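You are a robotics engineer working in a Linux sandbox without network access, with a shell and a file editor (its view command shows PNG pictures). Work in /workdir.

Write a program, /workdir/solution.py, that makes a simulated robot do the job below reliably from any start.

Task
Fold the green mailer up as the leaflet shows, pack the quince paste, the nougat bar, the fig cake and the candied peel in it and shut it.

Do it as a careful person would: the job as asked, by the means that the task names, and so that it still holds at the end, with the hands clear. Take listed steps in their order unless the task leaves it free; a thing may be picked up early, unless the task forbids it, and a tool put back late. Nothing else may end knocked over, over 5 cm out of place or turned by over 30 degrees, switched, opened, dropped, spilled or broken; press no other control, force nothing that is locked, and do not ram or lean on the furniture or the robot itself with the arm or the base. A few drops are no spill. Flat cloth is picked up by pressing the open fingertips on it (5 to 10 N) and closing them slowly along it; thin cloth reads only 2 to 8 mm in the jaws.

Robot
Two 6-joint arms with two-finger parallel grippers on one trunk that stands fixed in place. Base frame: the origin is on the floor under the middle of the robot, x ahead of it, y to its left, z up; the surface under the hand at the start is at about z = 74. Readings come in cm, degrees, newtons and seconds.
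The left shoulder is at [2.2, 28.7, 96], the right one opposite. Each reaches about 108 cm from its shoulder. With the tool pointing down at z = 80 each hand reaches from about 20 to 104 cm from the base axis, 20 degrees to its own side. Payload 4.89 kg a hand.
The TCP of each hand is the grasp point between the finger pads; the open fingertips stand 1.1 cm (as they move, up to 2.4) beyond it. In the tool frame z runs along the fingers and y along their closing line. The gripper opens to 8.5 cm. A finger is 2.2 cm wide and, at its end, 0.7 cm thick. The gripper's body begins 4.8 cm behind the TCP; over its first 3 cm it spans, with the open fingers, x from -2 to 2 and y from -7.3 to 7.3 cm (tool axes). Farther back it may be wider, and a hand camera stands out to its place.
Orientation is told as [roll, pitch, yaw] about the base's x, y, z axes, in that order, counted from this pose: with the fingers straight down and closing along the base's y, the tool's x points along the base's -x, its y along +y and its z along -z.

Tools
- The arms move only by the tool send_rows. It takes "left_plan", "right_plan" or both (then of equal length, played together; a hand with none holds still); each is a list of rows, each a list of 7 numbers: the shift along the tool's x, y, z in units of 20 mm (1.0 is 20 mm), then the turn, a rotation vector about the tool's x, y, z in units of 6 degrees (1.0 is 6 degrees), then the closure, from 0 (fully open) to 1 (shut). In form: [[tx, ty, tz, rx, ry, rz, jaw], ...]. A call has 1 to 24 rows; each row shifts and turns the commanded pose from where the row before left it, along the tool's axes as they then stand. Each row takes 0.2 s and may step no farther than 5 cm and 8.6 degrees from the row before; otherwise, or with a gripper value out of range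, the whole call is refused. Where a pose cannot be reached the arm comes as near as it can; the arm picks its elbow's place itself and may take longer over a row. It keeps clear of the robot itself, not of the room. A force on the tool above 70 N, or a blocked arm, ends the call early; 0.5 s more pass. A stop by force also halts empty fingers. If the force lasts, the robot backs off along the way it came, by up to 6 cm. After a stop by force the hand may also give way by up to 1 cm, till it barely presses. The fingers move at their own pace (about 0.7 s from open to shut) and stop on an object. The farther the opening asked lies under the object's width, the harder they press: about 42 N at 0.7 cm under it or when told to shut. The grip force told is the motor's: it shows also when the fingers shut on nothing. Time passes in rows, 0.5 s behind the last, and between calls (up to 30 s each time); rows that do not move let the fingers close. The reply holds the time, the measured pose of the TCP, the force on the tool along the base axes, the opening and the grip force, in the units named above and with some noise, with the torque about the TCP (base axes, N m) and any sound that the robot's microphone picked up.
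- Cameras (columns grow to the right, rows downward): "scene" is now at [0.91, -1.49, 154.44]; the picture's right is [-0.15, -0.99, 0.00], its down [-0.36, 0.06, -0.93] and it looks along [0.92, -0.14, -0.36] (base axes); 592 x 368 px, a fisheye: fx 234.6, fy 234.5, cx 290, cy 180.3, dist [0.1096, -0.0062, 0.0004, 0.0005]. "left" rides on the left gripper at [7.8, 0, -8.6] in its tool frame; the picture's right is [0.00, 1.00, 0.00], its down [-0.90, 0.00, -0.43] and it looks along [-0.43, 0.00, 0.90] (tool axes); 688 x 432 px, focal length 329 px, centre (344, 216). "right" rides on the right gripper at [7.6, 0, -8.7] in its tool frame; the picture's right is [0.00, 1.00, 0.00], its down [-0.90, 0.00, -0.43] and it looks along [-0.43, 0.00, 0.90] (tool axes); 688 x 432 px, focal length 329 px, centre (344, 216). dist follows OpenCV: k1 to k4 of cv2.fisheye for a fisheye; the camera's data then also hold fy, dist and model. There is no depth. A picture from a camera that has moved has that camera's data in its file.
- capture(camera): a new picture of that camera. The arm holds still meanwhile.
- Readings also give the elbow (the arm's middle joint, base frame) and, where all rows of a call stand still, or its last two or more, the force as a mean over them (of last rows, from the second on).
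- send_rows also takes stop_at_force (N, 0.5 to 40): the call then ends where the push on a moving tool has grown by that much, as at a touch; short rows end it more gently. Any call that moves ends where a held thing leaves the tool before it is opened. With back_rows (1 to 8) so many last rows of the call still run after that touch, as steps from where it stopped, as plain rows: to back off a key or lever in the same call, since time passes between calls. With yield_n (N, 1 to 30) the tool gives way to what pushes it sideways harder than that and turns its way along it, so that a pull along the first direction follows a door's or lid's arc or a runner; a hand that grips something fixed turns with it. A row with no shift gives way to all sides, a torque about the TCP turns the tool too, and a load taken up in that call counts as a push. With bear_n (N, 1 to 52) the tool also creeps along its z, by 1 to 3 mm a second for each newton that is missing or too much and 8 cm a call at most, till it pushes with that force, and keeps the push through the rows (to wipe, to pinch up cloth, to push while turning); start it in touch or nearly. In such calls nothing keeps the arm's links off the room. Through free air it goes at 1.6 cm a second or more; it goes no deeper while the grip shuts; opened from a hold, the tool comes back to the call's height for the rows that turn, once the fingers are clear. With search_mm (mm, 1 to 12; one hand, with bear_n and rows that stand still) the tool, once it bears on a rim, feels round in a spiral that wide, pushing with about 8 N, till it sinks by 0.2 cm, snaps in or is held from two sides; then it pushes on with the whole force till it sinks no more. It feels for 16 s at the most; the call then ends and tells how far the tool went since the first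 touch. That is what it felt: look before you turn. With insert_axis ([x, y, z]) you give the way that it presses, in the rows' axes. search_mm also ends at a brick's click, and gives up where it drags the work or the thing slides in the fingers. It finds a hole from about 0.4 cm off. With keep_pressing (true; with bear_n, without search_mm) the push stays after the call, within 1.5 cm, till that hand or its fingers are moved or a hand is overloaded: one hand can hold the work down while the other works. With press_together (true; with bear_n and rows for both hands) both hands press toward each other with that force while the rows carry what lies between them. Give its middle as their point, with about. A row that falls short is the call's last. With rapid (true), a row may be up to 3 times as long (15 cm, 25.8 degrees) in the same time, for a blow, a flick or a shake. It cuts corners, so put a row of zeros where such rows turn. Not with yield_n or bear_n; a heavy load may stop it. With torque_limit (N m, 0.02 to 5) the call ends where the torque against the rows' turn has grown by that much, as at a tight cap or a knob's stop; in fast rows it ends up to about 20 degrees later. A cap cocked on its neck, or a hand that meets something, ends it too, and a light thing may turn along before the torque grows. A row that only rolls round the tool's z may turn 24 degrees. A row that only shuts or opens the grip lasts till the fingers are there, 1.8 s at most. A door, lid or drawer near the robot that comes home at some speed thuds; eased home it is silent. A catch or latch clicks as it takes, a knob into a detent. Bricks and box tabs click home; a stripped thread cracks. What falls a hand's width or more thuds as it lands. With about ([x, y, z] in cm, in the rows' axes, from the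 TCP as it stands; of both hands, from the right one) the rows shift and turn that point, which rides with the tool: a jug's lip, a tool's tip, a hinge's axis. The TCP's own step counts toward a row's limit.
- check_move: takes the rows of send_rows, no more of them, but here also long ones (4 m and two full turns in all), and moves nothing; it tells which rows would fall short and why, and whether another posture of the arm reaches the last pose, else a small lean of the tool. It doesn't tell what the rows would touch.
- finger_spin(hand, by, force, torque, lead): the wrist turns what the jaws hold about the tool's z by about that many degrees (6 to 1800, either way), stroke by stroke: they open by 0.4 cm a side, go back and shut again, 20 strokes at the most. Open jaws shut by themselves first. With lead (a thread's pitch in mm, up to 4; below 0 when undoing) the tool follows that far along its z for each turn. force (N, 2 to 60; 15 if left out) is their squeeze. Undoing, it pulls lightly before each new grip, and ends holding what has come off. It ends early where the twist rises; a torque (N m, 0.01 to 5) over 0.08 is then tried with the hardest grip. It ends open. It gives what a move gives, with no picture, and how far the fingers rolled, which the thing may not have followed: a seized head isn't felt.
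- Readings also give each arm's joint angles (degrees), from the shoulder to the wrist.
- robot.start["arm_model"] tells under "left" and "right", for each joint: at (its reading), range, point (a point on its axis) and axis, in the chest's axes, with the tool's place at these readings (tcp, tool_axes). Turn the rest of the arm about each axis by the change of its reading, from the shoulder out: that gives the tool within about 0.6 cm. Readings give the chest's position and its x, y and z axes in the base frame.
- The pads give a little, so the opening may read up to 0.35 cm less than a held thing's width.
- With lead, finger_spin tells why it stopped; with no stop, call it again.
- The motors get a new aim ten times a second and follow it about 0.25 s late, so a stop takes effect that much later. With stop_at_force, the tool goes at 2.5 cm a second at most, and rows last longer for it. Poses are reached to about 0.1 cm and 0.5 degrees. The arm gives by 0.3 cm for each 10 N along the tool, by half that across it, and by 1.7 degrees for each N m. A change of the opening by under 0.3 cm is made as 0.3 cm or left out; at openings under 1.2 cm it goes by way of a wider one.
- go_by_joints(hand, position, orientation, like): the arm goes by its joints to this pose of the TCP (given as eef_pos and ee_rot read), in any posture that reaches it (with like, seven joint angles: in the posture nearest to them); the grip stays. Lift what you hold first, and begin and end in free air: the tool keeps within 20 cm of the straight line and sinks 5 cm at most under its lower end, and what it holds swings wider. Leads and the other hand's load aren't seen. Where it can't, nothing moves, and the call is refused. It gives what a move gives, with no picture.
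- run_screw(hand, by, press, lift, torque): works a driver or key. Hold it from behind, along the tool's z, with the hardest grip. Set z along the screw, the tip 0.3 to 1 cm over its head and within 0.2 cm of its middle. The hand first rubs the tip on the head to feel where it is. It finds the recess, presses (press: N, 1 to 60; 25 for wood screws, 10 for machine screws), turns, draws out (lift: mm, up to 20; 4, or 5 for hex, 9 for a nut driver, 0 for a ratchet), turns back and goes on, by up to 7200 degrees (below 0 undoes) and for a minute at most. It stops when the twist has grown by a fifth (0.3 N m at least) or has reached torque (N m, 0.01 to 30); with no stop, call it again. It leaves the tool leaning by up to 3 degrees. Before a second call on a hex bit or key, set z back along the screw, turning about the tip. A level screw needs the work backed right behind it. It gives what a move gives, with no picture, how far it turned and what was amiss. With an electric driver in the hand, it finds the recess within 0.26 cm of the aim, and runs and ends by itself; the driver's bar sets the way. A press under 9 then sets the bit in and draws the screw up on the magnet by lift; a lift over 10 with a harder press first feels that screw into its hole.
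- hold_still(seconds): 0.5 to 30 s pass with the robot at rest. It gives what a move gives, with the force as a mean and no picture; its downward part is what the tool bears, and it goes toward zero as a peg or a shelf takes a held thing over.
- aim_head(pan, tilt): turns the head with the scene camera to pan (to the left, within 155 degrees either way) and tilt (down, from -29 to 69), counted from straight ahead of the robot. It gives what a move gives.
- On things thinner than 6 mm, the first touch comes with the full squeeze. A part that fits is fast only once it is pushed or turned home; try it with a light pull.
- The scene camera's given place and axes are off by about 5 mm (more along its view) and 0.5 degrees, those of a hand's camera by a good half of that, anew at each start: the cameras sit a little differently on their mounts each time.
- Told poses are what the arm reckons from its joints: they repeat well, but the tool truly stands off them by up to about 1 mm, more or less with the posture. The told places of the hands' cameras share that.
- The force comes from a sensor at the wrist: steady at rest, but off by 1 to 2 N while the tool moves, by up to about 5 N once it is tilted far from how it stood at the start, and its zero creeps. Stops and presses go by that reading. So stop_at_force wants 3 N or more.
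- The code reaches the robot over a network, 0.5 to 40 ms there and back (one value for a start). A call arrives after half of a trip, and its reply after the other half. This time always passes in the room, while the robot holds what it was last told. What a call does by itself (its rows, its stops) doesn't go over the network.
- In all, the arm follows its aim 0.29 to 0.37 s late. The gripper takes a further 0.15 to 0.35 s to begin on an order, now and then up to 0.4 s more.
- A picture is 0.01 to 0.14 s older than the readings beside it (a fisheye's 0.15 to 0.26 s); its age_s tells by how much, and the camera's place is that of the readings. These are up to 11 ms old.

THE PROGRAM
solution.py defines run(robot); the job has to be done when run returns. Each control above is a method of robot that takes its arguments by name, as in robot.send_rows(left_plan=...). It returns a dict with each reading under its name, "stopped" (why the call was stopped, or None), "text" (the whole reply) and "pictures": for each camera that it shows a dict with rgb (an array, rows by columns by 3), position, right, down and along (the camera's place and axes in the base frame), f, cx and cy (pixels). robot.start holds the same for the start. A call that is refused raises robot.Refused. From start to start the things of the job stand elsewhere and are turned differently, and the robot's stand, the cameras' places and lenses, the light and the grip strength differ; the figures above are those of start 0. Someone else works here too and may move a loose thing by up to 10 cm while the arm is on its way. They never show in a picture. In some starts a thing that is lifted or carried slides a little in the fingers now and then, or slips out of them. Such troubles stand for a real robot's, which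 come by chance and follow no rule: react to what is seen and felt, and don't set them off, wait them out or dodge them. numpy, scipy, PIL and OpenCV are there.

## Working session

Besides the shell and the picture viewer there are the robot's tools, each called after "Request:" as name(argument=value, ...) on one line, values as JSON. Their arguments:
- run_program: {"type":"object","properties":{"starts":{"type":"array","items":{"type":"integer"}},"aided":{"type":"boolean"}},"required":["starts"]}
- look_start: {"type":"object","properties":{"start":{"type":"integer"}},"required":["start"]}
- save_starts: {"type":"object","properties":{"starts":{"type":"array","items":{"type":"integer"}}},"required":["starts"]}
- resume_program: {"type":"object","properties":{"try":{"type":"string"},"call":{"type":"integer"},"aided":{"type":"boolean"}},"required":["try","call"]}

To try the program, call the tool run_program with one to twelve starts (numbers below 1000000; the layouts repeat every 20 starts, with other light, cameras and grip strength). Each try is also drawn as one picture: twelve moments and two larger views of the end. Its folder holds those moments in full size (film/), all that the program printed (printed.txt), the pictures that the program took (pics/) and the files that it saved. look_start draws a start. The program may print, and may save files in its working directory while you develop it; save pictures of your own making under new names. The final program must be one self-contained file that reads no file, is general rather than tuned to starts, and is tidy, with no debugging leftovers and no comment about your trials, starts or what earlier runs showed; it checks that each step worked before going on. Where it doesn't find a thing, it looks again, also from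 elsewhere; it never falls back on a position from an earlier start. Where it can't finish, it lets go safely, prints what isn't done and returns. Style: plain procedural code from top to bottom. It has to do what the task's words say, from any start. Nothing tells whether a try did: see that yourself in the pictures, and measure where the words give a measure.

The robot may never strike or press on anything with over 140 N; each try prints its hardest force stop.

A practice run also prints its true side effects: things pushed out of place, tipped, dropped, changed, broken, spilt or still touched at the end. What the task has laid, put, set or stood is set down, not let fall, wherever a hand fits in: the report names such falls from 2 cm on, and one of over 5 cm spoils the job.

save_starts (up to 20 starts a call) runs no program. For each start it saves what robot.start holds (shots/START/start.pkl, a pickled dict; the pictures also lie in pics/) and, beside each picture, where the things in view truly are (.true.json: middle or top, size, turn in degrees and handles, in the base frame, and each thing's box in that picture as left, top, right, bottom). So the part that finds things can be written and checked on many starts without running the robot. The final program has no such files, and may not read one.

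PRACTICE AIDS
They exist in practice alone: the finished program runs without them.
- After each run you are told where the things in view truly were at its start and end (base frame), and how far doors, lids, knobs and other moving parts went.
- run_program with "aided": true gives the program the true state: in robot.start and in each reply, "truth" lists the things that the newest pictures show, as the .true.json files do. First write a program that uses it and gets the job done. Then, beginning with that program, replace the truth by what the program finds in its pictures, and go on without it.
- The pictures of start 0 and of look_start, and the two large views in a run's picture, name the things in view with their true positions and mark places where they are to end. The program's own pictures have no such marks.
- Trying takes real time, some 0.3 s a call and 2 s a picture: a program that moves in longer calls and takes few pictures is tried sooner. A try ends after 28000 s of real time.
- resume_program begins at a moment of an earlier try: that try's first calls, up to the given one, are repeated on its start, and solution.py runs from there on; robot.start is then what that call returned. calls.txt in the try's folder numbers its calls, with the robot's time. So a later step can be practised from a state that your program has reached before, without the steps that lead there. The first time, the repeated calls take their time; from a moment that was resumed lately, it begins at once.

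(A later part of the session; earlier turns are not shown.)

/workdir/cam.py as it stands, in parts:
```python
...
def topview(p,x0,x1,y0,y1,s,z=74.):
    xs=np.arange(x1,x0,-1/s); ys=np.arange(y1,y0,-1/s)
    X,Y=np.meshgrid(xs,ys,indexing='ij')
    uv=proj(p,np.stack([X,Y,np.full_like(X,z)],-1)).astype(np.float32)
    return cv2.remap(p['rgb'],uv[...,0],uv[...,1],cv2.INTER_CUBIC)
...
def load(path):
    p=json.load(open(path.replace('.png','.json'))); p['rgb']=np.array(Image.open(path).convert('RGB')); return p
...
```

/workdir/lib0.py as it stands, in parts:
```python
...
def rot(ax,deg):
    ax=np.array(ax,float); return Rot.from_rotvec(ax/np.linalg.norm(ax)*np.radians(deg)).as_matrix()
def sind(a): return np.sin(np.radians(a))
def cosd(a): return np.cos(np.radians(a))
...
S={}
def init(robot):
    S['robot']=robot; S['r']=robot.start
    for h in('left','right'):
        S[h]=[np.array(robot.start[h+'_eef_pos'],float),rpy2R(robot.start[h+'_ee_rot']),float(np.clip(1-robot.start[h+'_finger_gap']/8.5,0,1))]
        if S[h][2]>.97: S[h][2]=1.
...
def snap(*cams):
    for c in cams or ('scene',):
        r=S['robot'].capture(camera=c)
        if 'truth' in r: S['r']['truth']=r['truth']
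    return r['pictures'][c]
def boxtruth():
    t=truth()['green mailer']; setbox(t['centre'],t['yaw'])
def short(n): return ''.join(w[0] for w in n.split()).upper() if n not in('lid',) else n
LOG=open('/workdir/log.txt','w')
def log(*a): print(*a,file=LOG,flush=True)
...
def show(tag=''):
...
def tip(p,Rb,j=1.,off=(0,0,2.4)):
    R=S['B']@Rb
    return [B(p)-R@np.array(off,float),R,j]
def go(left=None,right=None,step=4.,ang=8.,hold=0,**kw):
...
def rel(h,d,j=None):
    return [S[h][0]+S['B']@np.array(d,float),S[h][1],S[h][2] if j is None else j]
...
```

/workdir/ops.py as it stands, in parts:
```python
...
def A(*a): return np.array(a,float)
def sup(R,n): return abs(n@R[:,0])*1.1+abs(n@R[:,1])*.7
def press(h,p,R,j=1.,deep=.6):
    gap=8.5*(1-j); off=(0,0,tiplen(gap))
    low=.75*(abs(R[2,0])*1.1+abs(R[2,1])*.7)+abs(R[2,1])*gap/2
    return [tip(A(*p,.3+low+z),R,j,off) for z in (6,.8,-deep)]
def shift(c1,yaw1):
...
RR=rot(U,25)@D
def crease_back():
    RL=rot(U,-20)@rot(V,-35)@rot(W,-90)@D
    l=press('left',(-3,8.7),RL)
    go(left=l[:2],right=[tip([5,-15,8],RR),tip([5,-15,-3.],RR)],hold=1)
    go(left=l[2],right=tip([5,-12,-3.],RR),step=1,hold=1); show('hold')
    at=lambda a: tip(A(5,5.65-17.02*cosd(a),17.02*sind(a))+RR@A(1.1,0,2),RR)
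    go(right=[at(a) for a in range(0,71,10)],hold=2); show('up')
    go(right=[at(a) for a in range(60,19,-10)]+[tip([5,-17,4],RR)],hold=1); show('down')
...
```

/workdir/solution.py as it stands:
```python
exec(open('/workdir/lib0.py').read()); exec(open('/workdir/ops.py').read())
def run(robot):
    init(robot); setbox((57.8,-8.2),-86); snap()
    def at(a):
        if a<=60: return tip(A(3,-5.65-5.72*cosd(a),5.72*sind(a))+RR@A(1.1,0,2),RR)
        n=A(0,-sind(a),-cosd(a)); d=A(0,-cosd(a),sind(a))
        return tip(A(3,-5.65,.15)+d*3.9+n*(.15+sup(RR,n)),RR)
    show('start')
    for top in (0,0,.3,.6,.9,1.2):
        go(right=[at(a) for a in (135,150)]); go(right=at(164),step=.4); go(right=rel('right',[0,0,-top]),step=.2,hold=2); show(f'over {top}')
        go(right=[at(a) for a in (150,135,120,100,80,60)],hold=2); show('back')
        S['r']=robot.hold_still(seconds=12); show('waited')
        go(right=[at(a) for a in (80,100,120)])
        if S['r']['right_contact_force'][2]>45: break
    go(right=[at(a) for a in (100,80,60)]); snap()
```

```bash
cd /workdir; cat cam.py; cat mont.py; cat summ.py; ls runs; ls start0 start0/pics; ls pics
```

```text
import numpy as np, cv2
def ray(p,u,v):
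    if p.get('model')=='fisheye':
        K=np.array([[p['f'],0,p['cx']],[0,p['fy'],p['cy']],[0,0,1.]])
        q=cv2.fisheye.undistortPoints(np.array([[[u,v]]],float),K,np.array(p['dist'],float))[0,0]
    else: q=((u-p['cx'])/p['f'],(v-p['cy'])/p['f'])
    d=np.array(p['along'])+q[0]*np.array(p['right'])+q[1]*np.array(p['down'])
    return d/np.linalg.norm(d)
def onplane(p,u,v,z=74.):
    d=ray(p,u,v); o=np.array(p['position']); return o+d*(z-o[2])/d[2]
def proj(p,P):
    P=np.asarray(P,float); d=P-np.array(p['position'])
    x=d@np.array(p['right']); y=d@np.array(p['down']); z=d@np.array(p['along'])
    if p.get('model')=='fisheye':
        r=np.hypot(x,y); th=np.arctan2(r,z); k=p['dist']
        td=th*(1+k[0]*th**2+k[1]*th**4+k[2]*th**6+k[3]*th**8)
        return np.stack([p['cx']+p['f']*td*x/(r+1e-9),p['cy']+p['fy']*td*y/(r+1e-9)],-1)
    return np.stack([p['cx']+p['f']*x/z,p['cy']+p['f']*y/z],-1)
def topview(p,x0,x1,y0,y1,s,z=74.):
    xs=np.arange(x1,x0,-1/s); ys=np.arange(y1,y0,-1/s)
    X,Y=np.meshgrid(xs,ys,indexing='ij')
    uv=proj(p,np.stack([X,Y,np.full_like(X,z)],-1)).astype(np.float32)
    return cv2.remap(p['rgb'],uv[...,0],uv[...,1],cv2.INTER_CUBIC)
import json
from PIL import Image
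def load(path):
    p=json.load(open(path.replace('.png','.json'))); p['rgb']=np.array(Image.open(path).convert('RGB')); return p
def boxview(p,c,yaw,u0,u1,v0,v1,s,z=74.15):
    a=np.radians(yaw); eu=np.array([np.cos(a),np.sin(a),0]); ev=np.array([-np.sin(a),np.cos(a),0])
    V,U=np.meshgrid(np.arange(v1,v0,-1/s),np.arange(u0,u1,1/s),indexing='ij')
    P=np.array([c[0],c[1],z])+U[...,None]*eu+V[...,None]*ev
    uv=proj(p,P).astype(np.float32)
    return cv2.remap(p['rgb'],uv[...,0],uv[...,1],cv2.INTER_CUBIC)
import sys,glob,os
from PIL import Image,ImageDraw
d=sorted(glob.glob('/workdir/runs/*'))[-1]
args=sys.argv[1:]
if args and args[0].startswith('r='): d=sorted(glob.glob('/workdir/runs/'+args.pop(0)[2:]+'*'))[-1]
cols=2; sc=1.
while args and '=' in args[0]:
    k,v=args.pop(0).split('=')
    if k=='c': cols=int(v)
    if k=='s': sc=float(v)
fs=[f for f in sorted(glob.glob(d+'/pics/*.png')) if not os.path.basename(f).startswith('000')]
print(d,[os.path.basename(f)[:-4] for f in fs][-40:])
if args: fs=[f for a in args for f in (fs[int(a):] if a.startswith('-') else fs) if a.startswith('-') or a in os.path.basename(f)]
w,h=int(688*sc),int(432*sc)
M=Image.new('RGB',(w*cols,h*((len(fs)+cols-1)//cols)))
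for i,f in enumerate(fs):
    im=Image.open(f).convert('RGB')
    if 'scene' not in f: im=im.rotate(180).resize((w,h),Image.LANCZOS)
    else:
        import cam,numpy as np
        p=cam.load(f)
        c=cam.proj(p,[float(os.environ.get('CX',58)),float(os.environ.get('CY',-4)),78]); im=im.crop((c[0]-100,c[1]-63,c[0]+100,c[1]+63)).resize((w,h),Image.LANCZOS)
    ImageDraw.Draw(im).text((4,4),os.path.basename(f),fill='yellow')
    M.paste(im,((i%cols)*w,(i//cols)*h))
M.save('/workdir/pics/a.png')
import json,pickle,numpy as np
for s in range(20):
    th={}
    for c in ['scene','left','right']:
        for t in json.load(open(f'shots/{s}/pics/000_{c}.true.json'))['things']:
            th[t['name']]=t
    st=pickle.load(open(f'shots/{s}/start.pkl','rb'))
    m=th['green mailer']
    print(s,'mailer',m['centre'],m['size'],m['yaw'],'inside',th.get('green mailer inside',{}).get('size'),'L',st['left_eef_pos'],'R',st['right_eef_pos'],st['head pan, tilt'], st['chest position'])
    for n,t in th.items():
        if not n.startswith('green mailer'):
            print('    ',n,t.get('centre'),t.get('size'),t.get('yaw'))
002_start4
003_start4
004_start4
005_start4
006_start4
007_start4
008_start4
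009_start2
010_start2
011_start2
012_start2
013_start2
014_start4
015_start2
016_start2
017_start2
018_start2
019_start2
020_start2
021_start2
start0:
pics

start0/pics:
000_left.json
000_left.png
000_right.json
000_right.png
000_scene.json
000_scene.png
a.png
b.png
c.png
m_left_0.png
m_left_1.png
m_right_0.png
m_right_1.png
m_scene_0.png
m_scene_1.png
tops.png
```

Request:
resume_program(try="021_start2", call=15, aided=true)

```text
start 2: the program ran to its end; ended at 156 s after 39 calls; force stops 0; side effects: gift box is still touched; picture: runs/022_start2/film.png
truly, at the start (base frame, cm): green mailer middle [66.0, -10.1, 74.1], turned -91.0 degrees; quince paste middle [71.8, 21.7, 74.9], turned 14.0 degrees; green mailer inside top [66.4, -10.1, 74.3], turned -91.0 degrees; nougat bar middle [87.4, 9.5, 74.8], turned -157.0 degrees; fig cake middle [55.8, -45.0, 74.9], turned -163.0 degrees; candied peel middle [66.6, -39.1, 74.8], turned -16.0 degrees; green mailer left inner wall middle [66.3, 9.1, 74.1], turned to 0.0 degrees (shut 90.0, open 0.0); green mailer left wall top middle [66.3, 5.9, 74.1], turned to 0.0 degrees (shut 90.0, open 0.0); green mailer left outer wall middle [66.2, 2.7, 74.1], turned to -0.0 degrees (shut 90.0, open 0.0); green mailer left front ear middle [57.8, 2.0, 74.1], turned to -0.0 degrees (shut 90.0, open 0.0); green mailer left back ear middle [74.6, 1.8, 74.1], turned to 0.0 degrees (shut 90.0, open 0.0); green mailer front wall middle [57.5, -9.9, 74.1], turned to 0.0 degrees (shut 90.0, open 0.0); green mailer left lid wing middle [83.2, 0.5, 74.1], turned to 0.0 degrees (shut 90.0, open 0.0); green mailer back wall middle [74.6, -10.2, 74.1], turned to -0.0 degrees (shut 90.0, open 0.0); green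 mailer right inner wall middle [65.8, -29.2, 74.1], turned to 0.0 degrees (shut 90.0, open 0.0); green mailer right wall top middle [65.8, -26.0, 74.1], turned to 0.0 degrees (shut 90.0, open 0.0)
truly, at the end (base frame, cm): green mailer middle [57.8, -8.2, 74.1], turned -86.0 degrees; quince paste middle [71.8, 21.7, 74.9], turned 14.0 degrees; green mailer inside top [58.2, -8.1, 74.3], turned -86.0 degrees; nougat bar middle [87.4, 9.5, 74.8], turned -157.0 degrees; candied peel middle [66.6, -39.1, 74.8], turned -16.0 degrees; green mailer front wall middle [52.5, -8.6, 77.0], turned to 95.0 degrees (shut 90.0, open 0.0); green mailer back wall middle [66.1, -7.6, 75.4], turned to 25.7 degrees (shut 90.0, open 0.0); green mailer right front ear middle [51.7, -20.1, 77.0], turned to -40.5 degrees (shut 90.0, open 0.0); green mailer left outer wall middle [56.9, 4.5, 74.2], turned to 0.1 degrees (shut 90.0, open 0.0); green mailer left back ear middle [65.1, 4.4, 75.4], turned to 0.3 degrees (shut 90.0, open 0.0); green mailer left front ear middle [50.0, 2.7, 77.0], turned to -40.5 degrees (shut 90.0, open 0.0); green mailer left wall top middle [56.7, 7.8, 74.2], turned to 0.0 degrees (shut 90.0, open 0.0); green mailer right outer wall middle [58.8, -20.9, 74.2], turned to 0.0 degrees (shut 90.0, open 0.0); green mailer lid middle [73.6, -7.0, 79.1], turned to 0.1 degrees (shut 90.0, open 0.0); green mailer left inner wall middle [56.4, 10.9, 74.2], turned to 0.0 degrees (shut 90.0, open 0.0); green mailer right back ear middle [66.9, -19.5, 75.4], turned to 0.1 degrees (shut 90.0, open 0.0)
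truly, parts that move: green mailer left inner wall turns from 90 (shut) to 0 (open) degrees: 0 at the start, 0 to 0 on the way, 0 at the end; green mailer left wall top turns from 90 (shut) to 0 (open) degrees: 0 at the start, 0 to 0.1 on the way, 0 at the end; green mailer left outer wall turns from 90 (shut) to 0 (open) degrees: -0 at the start, -0 to 0.1 on the way, 0.1 at the end; green mailer left front ear turns from 90 (shut) to 0 (open) degrees: -0 at the start, -76.2 to -0 on the way, -40.5 at the end; green mailer left back ear turns from 90 (shut) to 0 (open) degrees: 0 at the start, 0 to 0.4 on the way, 0.3 at the end; green mailer front wall turns from 90 (shut) to 0 (open) degrees: 0 at the start, 0 to 160.4 on the way, 95 at the end; green mailer left lid wing turns from 90 (shut) to 0 (open) degrees: 0 at the start, 0 to 0.1 on the way, 0.1 at the end; green mailer back wall turns from 90 (shut) to 0 (open) degrees: -0 at the start, -0 to 66.9 on the way, 25.7 at the end
```

View /workdir/start0/pics/000_scene.png

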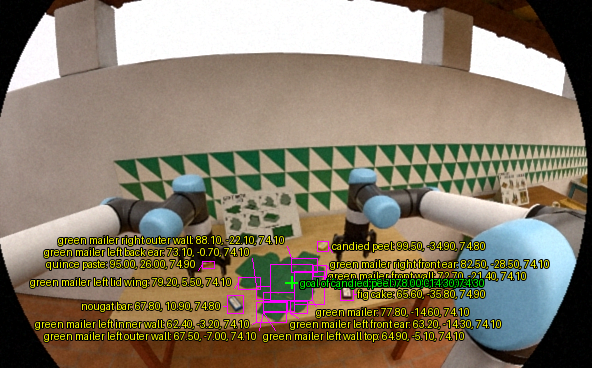

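View /workdir/pics/b.png

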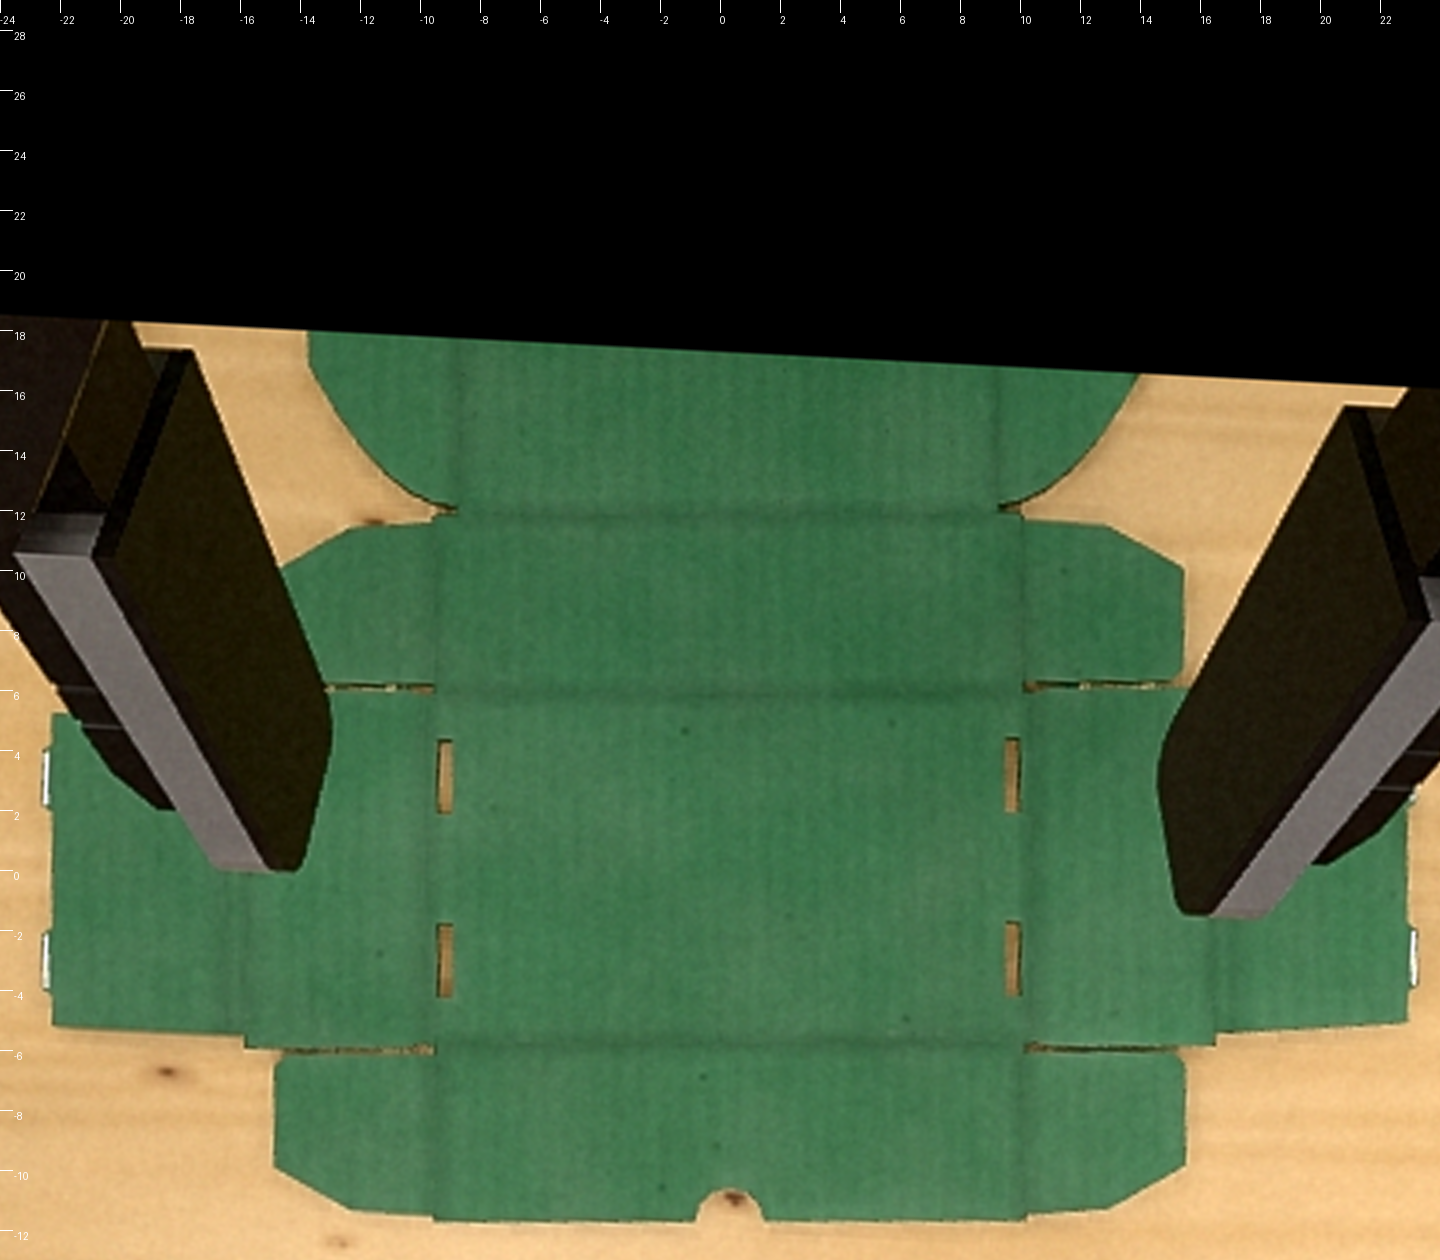

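```bash
cd /workdir; cat log.txt; cat last.sh
```

```text
[33] start |l -2.97 0.61 0.80 F -3.7 -0.4 23.3 g8.55 |r 2.36 -14.55 9.91 F 1.0 0.7 -0.7 |M 57.8 -8.2 74.1 -86 0 | BW=26 FW=78 LFE=-16 RFE=-16
[37] over 0 |l -2.98 0.64 0.82 F -3.5 -0.2 22.9 g8.61 |r 2.94 -2.12 1.90 F 3.4 -7.5 9.4 | FW=156 LFE=-60 RFE=-60
[39] back |l -2.98 0.64 0.82 F -3.8 -0.6 23.6 g8.61 |r 2.99 -8.60 2.75 F 0.9 0.5 0.3 | FW=87 LFE=-28 RFE=-28
[52] waited |l -2.97 0.63 0.82 F -3.7 -0.7 23.5 g8.61 |r 3.00 -8.59 2.75 F 1.0 0.7 0.1 |
[57] over 0 |l -2.98 0.64 0.82 F -3.3 -0.1 23.1 g8.61 |r 2.94 -2.13 1.89 F 1.1 -7.3 7.8 | FW=155 LFE=-60 RFE=-60
[59] back |l -2.98 0.64 0.82 F -3.6 -0.5 23.3 g8.61 |r 2.95 -8.66 2.77 F 1.5 1.0 0.1 | FW=90 LFE=-31 RFE=-31
[72] waited |l -2.97 0.63 0.82 F -3.6 -0.9 23.6 g8.61 |r 2.96 -8.66 2.78 F 1.5 0.7 0.0 |
[77] over 0.3 |l -2.98 0.64 0.82 F -3.6 0.2 22.9 g8.61 |r 2.91 -2.06 1.80 F 2.6 -6.6 11.6 | FW=157 LFE=-66 RFE=-66
[79] back |l -2.98 0.64 0.82 F -3.7 -0.7 23.7 g8.61 |r 2.90 -8.65 2.78 F 1.4 0.6 0.1 | FW=92 LFE=-33 RFE=-33
[92] waited |l -2.97 0.63 0.82 F -3.9 -0.7 23.6 g8.61 |r 2.90 -8.65 2.79 F 1.0 0.9 0.2 |
[97] over 0.6 |l -2.98 0.64 0.82 F -3.5 0.3 22.7 g8.61 |r 2.95 -2.07 1.70 F 2.9 -7.2 17.0 | FW=159 LFE=-71 RFE=-71
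[99] back |l -2.98 0.64 0.82 F -3.7 -0.5 23.6 g8.61 |r 2.89 -8.62 2.74 F 1.6 0.6 0.6 | FW=93 LFE=-36 RFE=-36
[112] waited |l -2.98 0.63 0.82 F -3.8 -0.9 23.6 g8.61 |r 2.89 -8.62 2.74 F 1.5 0.6 0.5 |
[118] over 0.9 |l -2.98 0.63 0.82 F -3.4 0.2 22.4 g8.61 |r 2.91 -2.02 1.65 F 3.8 -5.4 22.3 | FW=160 LFE=-75 RFE=-75
[120] back |l -2.98 0.64 0.82 F -4.0 -0.7 23.3 g8.61 |r 2.95 -8.66 2.76 F 1.1 0.3 0.2 | FW=94 LFE=-39 RFE=-39
[132] waited |l -2.98 0.63 0.82 F -3.7 -0.9 23.6 g8.61 |r 2.95 -8.67 2.77 F 1.1 0.4 0.1 |
[138] over 1.2 |l -2.98 0.63 0.81 F -3.3 0.5 22.2 g8.61 |r 2.95 -2.03 1.64 F 3.9 -6.1 27.4 |M 57.9 -8.2 74.1 -86 0 | FW=160 LFE=-76 RFE=-76
[141] back |l -2.98 0.63 0.82 F -3.8 -0.8 23.5 g8.61 |r 2.94 -8.67 2.83 F 1.6 0.4 0.3 | FW=95 LFE=-40 RFE=-40
[153] waited |l -2.98 0.63 0.81 F -3.8 -0.8 23.4 g8.61 |r 2.95 -8.66 2.83 F 1.3 0.4 0.4 |M 57.8 -8.2 74.1 -86 0 |
#!/bin/bash
d=$(ls -d /workdir/runs/* | sort | tail -1); echo $d; cat $d/printed.txt | cut -c1-${1:-220}
```

View /workdir/pics/tops.png

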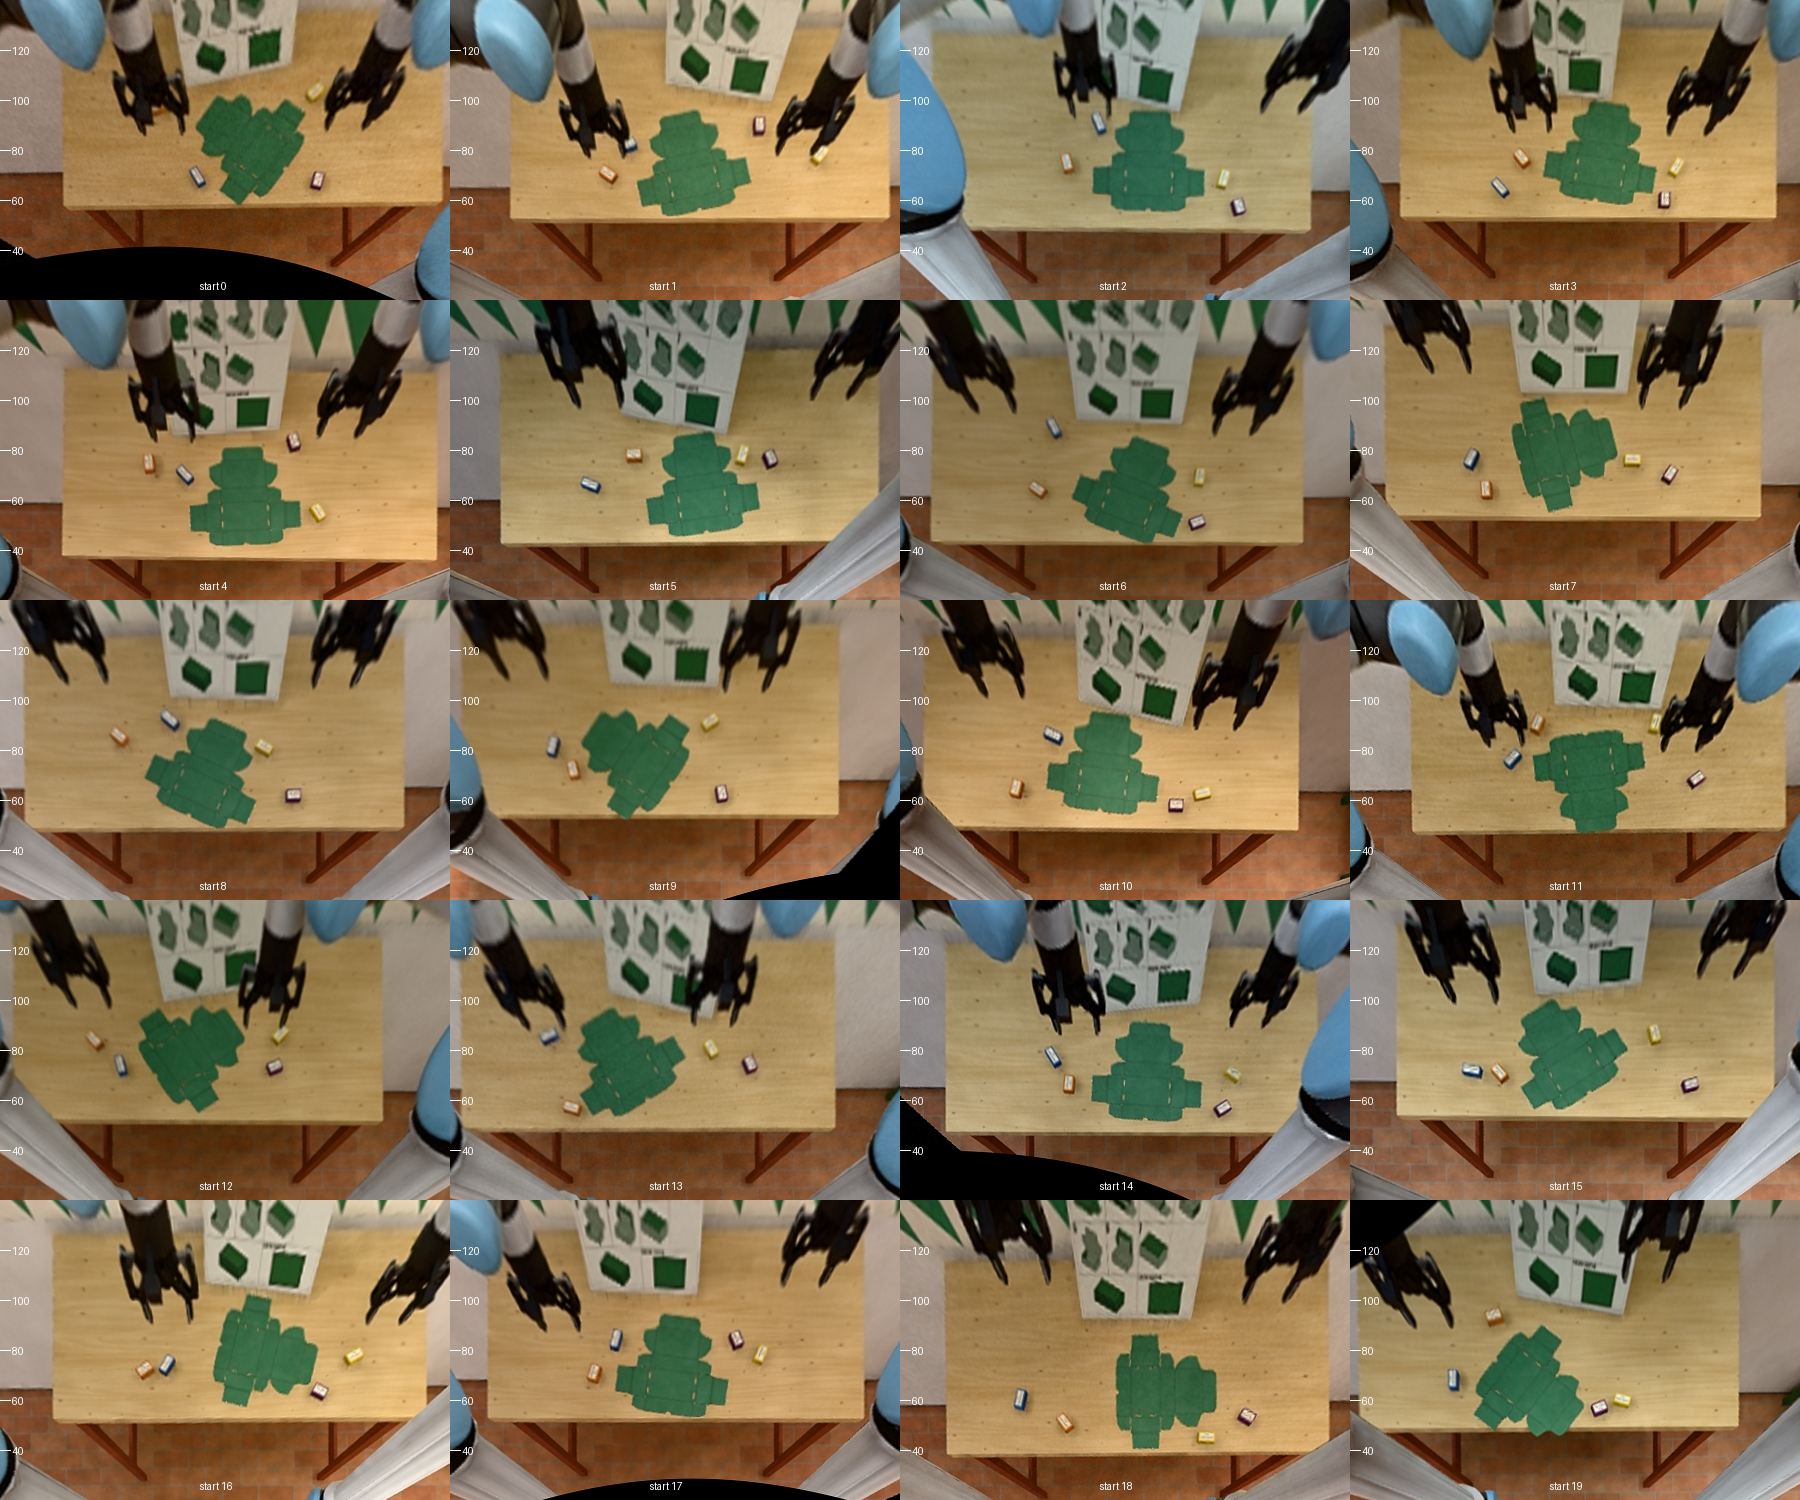

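```bash
cd /workdir; ls runs/005_start4 runs/021_start2; for r in 003 004 005 006 007 008; do echo == $r; head -c 1200 runs/${r}_start4/printed.txt; done
```

```text
runs/005_start4:
calls.txt
film
film.png
pics
printed.txt
solution.py

runs/021_start2:
calls.txt
film
film.png
pics
printed.txt
solution.py
== 003
[2.7] above | l tip [-5.07  2.   10.  ] F [-0.14 -0.79  0.1 ] g 0.0 | r tip [  4.02 -12.98  10.02] F [ 0.09 -0.2  -0.2 ] g 0.0
        [54.4, -8.0, 74.1] -87.0 0 BW=-0 FW=0 LBE=0 LFE=-0 LIW=0 LLW=0 LOW=-0 LWT=0 RFE=-0 ROW=-0
[4.7] low | l tip [-5.01  2.07  1.46] F [-0.22 -0.39  0.3 ] g 0.0 | r tip [  4.03 -12.99   1.01] F [ 0.17 -0.61 -0.2 ] g 0.0
        [54.4, -8.0, 74.1] -87.0 0 BW=-0 FW=0 LBE=0 LFE=-0 LIW=0 LLW=0 LOW=-0 LWT=0 RFE=-0 ROW=-0
[7.0] table | l tip [-5.01  2.06  1.47] F [ 0.07 -0.6   0.5 ] g 0.0 | r tip [  4.01 -12.99   0.02] F [-0.13 -0.49  0.6 ] g 0.0 STOP stopped in row 9 (right hand): the force on the tool changed by as much as was asked; the commanded pose now lies on the row's line, as far along as the tool got
        [54.4, -8.0, 74.1] -87.0 0 BW=-0 FW=0 LBE=0 LFE=-0 LIW=0 LLW=0 LOW=-0 LWT=0 RFE=-0 ROW=-0
clock: 7.0
left_eef_pos: [56.13, -1.7, 77.54]
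left_ee_rot: [-29.9, -0.1, 3.0]
left_contact_force: [-0.6, -0.1, 0.5]
left_torque: [0.06, -0.06, 0.09]
left_finger_gap: 0.0
left_finger_force: 27.5
left_joint angles: [19.4, 38.2, 0.0, 109.3, 159.9, 62.6, 25.4]
left_elbow: [30.5, 32.59, 129.4]
right_eef_pos: [41.64, -12.68, 76.41]
right_ee_rot: [-0.2, 0.1, 2.8]
r== 004
[2.8] above | l tip [-5.08  1.95 10.05] F [-0.13 -0.59  0.4 ] g 0.0 | r tip [  4.   -13.05  10.03] F [ 0.28 -0.32  0.1 ] g 0.0
        [54.4, -8.0, 74.1] -87.0 0 BW=-0 FW=0 LBE=0 LFE=-0 LIW=0 LLW=0 LOW=-0 LWT=0 RFE=-0 ROW=-0
[4.3] low | l tip [-5.03  2.03  1.53] F [-0.45 -0.88  0.2 ] g 0.0 | r tip [  4.03 -13.     1.06] F [-0.23 -0.49 -0.1 ] g 0.0
        [54.4, -8.0, 74.1] -87.0 0 BW=-0 FW=0 LBE=0 LFE=-0 LIW=0 LLW=0 LOW=-0 LWT=0 RFE=-0 ROW=-0
[6.4] hold | l tip [-5.06  2.02  0.34] F [-0.42 -2.28  7.7 ] g 0.0 | r tip [  4.   -12.55   0.11] F [-0.29 -1.69 -0.1 ] g 0.0
        [54.4, -8.0, 74.1] -87.0 0 BW=0 FW=0 LBE=0 LFE=0 LIW=-0 LLW=-0 LOW=0 LWT=-0 RFE=-0 ROW=0
[8.3] edge | l tip [-5.08  2.14  0.41] F [ 0.16 -0.71  2.  ] g 0.0 | r tip [  3.99 -12.12   0.04] F [-0.12 -0.29 -0.5 ] g 0.0 STOP stopped in row 7 (right hand): the force on the tool changed by as muc
        [54.8, -8.0, 74.1] -85.0 0 BW=0 FW=0 LBE=0 LFE=0 LIW=-0 LLW=0 LOW=0 LWT=-0 RFE=0 ROW=0
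[9.6] push | l tip [-5.08  2.14  0.41] F [ 0.08 -0.3   2.  ] g 0.0 | r tip [  4.01 -12.06   0.03] F [-0.23 -0.49 -0.6 ] g 0.0
        [54.8, -8.0, 74.1] -85.0 0 BW=-0 FW=0 LBE=0 LFE=0 LIW=-0 LLW=0 LOW=0 LWT=-0 RFE=0 ROW=0
[11.1] arc== 005
== 006
== 007
== 008
```

```bash
cd /workdir; cat > e1.py <<'E'
import pickle,numpy as np,cv2,cam
np.set_printoptions(precision=1,suppress=True,linewidth=220)
for s in range(20):
    p=pickle.load(open(f'shots/{s}/start.pkl','rb'))['pictures']['scene']
    t=cam.topview(p,28,68,-35,35,4).astype(float)
    xs=np.arange(68,28,-.25)
    g=(t[...,1]-t[...,0]>0)
    L=np.where(g,np.nan,t[...,1])
    prof=np.nanmedian(L,1)
    d=prof[:-4]-prof[4:]
    k=np.nanargmax(d)
    print(s,xs[k+2],prof[max(0,k-12):k+20:2])
E
python e1.py; cat runs/005_start4/solution.py | tail -30; cat runs/006_start4/solution.py | tail -30
```

```text
0 40.25 [57.  58.  58.  60.  61.  60.5 61.  59.   0.   0.   0.   0.   0.   0.   0.   0. ]
1 52.75 [176.  176.  174.  178.  177.  181.  177.  138.  117.5 116.  100.   64.   51.   54.   55.   55. ]
2 47.5 [169.  169.  170.  169.  142.5 125.  116.   91.   62.   59.5  60.   59.   59.   58.   58.   58. ]
3 53.25 [169.  169.  169.  172.  173.  175.  176.  140.  106.  105.5  91.   57.   43.   47.   48.   50. ]
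4 37.0 [173. 176. 176. 177. 180. 179. 178. 119. 109.  78.  51.  51.  52.  52.  53.  55.]
5 43.5 [187.  188.  189.  190.5 193.  195.5 196.  165.  114.  102.   86.   51.   43.   45.   45.   46. ]
6 42.25 [144. 146. 146. 148. 139. 113. 103.  86.  52.  46.  48.  48.  48.  47.  48.  48.]
7 51.75 [166.  166.  172.  160.  119.  121.  112.5  75.   48.   50.   51.   52.   52.   53.   54.   53.5]
8 47.5 [156. 156. 158. 154. 125. 110. 105.  80.  57.  55.  55.  54.  53.  53.  53.  53.]
9 52.75 [171.  171.  175.  169.  135.  114.  111.   87.5  54.5  48.   49.   51.   52.   52.   52.   51. ]
10 48.75 [186. 186. 184. 186. 187. 189. 184. 130.  95.  91.  61.  42.  44.  44.  44.  44.]
11 48.25 [153.  154.  153.  155.  157.  157.  149.  130.  102.   98.   71.5  53.   52.   52.   52.   53. ]
12 50.5 [144.  145.  147.  140.  116.   98.   95.   78.   50.   43.   44.   44.   45.   45.5  46.   47. ]
13 47.5 [158. 158. 160. 157. 134. 114. 109.  84.  58.  53.  54.  54.  53.  53.  54.  53.]
14 47.25 [161.  162.  163.  165.  164.  164.5 169.  121.5  91.   95.   64.   51.   53.   52.   52.   53. ]
15 53.5 [182.  184.  185.  187.  187.  190.  191.  138.5 107.  108.   96.5  64.   52.   56.   57.   58. ]
16 51.25 [184. 184. 187. 175. 145. 133. 133. 103.  66.  61.  64.  65.  64.  64.  65.  66.]
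17 51.25 [164. 162. 164. 162. 127. 108. 113.  82.  52.  56.  57.  56.  56.  55.  55.  54.]
18 37.75 [163.  165.  169.  174.  158.  127.  115.5  84.   53.5  53.   55.   55.   54.   55.   56.   57. ]
19 49.25 [185. 186. 189. 187. 187. 190. 186. 141. 113. 115.  93.  52.  39.  42.  42.  43.]
exec(open('/workdir/lib0.py').read())
def run(robot):
    init(robot); boxtruth()
    D=frame(-W,-U)
    RL=rot(V,-35)@D
    RR=D
    go(left=tip([-2,2,10],RL),right=tip([2,-13,10],RR),hold=3)
    go(left=tip([-2,2,1.5],RL),right=tip([2,-13,1],RR),hold=1); show('low')
    r=go(left=tip([-2,2,-0.1],RL),right=tip([2.5,-13,.06],RR),step=.3,hold=2); show('hold')
    r=go(right=tip([2.5,-12.3,.06],RR),step=.1,hold=2); show('edge')
    p0=S['right'][0].copy()
    for a in (5,10,20,30,45,60,75,90):
        go(right=[p0+S['B']@np.array([0,5.72*(1-cosd(a))+a*.002,5.72*sind(a)-a*.008]),S['right'][1],1.],step=.3); show(f'arc {a}')
    snap('left','right','scene'); show()
    p1=S['right'][0].copy()
    for dv in (0,1,2,3,4):
        go(right=[p1+S['B']@np.array([0,dv,-dv*.45]),S['right'][1],1.],step=.4,hold=2); show(f'over {dv}')
        go(right=[p1+S['B']@np.array([0,-5.,0]),S['right'][1],1.],step=.6,hold=2); show(f'back')
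        go(right=rel('right',[0,0,0]),hold=10); show(f'wait')
        go(right=[p1+S['B']@np.array([0,-6,-3]),S['right'][1],1.],step=.6)
        go(right=[p1+S['B']@np.array([0,-3,-1]),S['right'][1],1.],step=.6)
    snap('left','right','scene'); show()
exec(open('/workdir/lib0.py').read())
def run(robot):
    init(robot); boxtruth()
    D=frame(-W,-U)
    RL=rot(V,-35)@D
    RR=D
    go(left=tip([-2,2,10],RL),right=tip([2,-14,10],RR),hold=3)
    go(left=tip([-2,2,1.5],RL),right=tip([2,-14,1],RR),hold=1); show('low')
    go(right=tip([2,-14,-.3],RR),step=.3,hold=3); show('press table')
    for k in range(3):
        go(right=rel('right',[.5,0,0]),step=.1); show('drag table')
    go(right=tip([2.5,-13,1],RR))
    r=go(left=tip([-2,2,-0.5],RL),right=tip([2.5,-13,.06],RR),step=.3,hold=2); show('hold')
    for v in (-12.4,-12.3,-12.2,-12.1):
        r=go(right=tip([2.5,v,.06],RR),step=.1,hold=2); show('edge')
    p0=S['right'][0].copy()
    for a in (1,2,3,5,7,10,15,20,30,45,60,75,90):
        go(right=[p0+S['B']@np.array([0,5.72*(1-cosd(a))+min(a,10)*.01,5.72*sind(a)-a*.008]),S['right'][1],1.],step=.3); show(f'arc {a}')
        if a==5: snap('right')
    snap('left','right','scene'); show()
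    p1=S['right'][0].copy()
    for dv in (0,1,2,3,4):
        go(right=[p1+S['B']@np.array([0,dv,-dv*.45]),S['right'][1],1.],step=.6,hold=2); show(f'over {dv}')
        go(right=[p1+S['B']@np.array([0,-5.,0]),S['right'][1],1.],step=1,hold=2); show(f'back')
        go(right=rel('right',[0,0,0]),hold=10); show(f'wait')
        go(right=[[p1+S['B']@np.array(d),S['right'][1],1.] for d in ([0,-6,-3],[0,-3,-1])],step=1)
    snap('left','right','scene'); show()
```

```bash
cd /workdir; sed -i "s#LOG=open('/workdir/log.txt','w')#LOG=open('/workdir/log.txt','a')#" lib0.py; rm log.txt; cat > solution.py <<'E'
exec(open('/workdir/lib0.py').read()); exec(open('/workdir/ops.py').read()); exec(open('/workdir/cam.py').read())
OUT=[]
def log(*a): OUT.append(' '.join(map(str,a)))
def edge(p):
    t=topview(p,28,68,-35,35,4).astype(float)
    L=np.where(t[...,1]>t[...,0],np.nan,t[...,1]); prof=np.nanmedian(L,1)
    ref=np.median(prof[:24]); return 68-np.argmax(prof<.85*ref)/4
def run(robot):
  try:
    init(robot); boxtruth(); e=edge(robot.start['pictures']['scene']); log('=====',S['c'],e)
    shift((e+8.2,S['c'][1]),-90); snap(); boxtruth()
    crease_back(); snap(); boxtruth()
    RL=rot(U,-40)@D
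    l=press('left',(-2.8,.6),RL,0,.9)
    go(left=[rel('left',[0,0,6]),tip([-2.8,1,12],RL,0),tip([-2.8,1.2,4.5],RL,0)],right=tip([3,-15,-3],RR),hold=1); show('over')
    go(left=l[1:],step=1,hold=1); show('hold')
    def at(a):
        if a<=60: return tip(A(3,-5.65-5.72*cosd(a),5.72*sind(a))+RR@A(1.1,0,2),RR)
        n=A(0,-sind(a),-cosd(a)); d=A(0,-cosd(a),sind(a))
        return tip(A(3,-5.65,.15)+d*3.9+n*(.15+sup(RR,n)),RR)
    go(right=[tip([3,-12,-3],RR)]+[at(a) for a in (0,15,30,45,60,75,90,105,120,135,148)]); go(right=[at(156),at(164)],step=.4,hold=2); show('over')
    S['r']=robot.hold_still(seconds=8); show('held')
    go(right=[at(a) for a in (150,135,120,100,80,60)],hold=2); show('back')
    for k in range(2):
        go(right=[at(a) for a in (80,100,120,135,150)]); go(right=at(164),step=.4,hold=2); show('over')
        go(right=[at(a) for a in (150,135,120,100,80,60)],hold=2); show('back')
  finally: print('\n'.join(OUT),file=LOG,flush=True)
E
```

```text
(no output)
```

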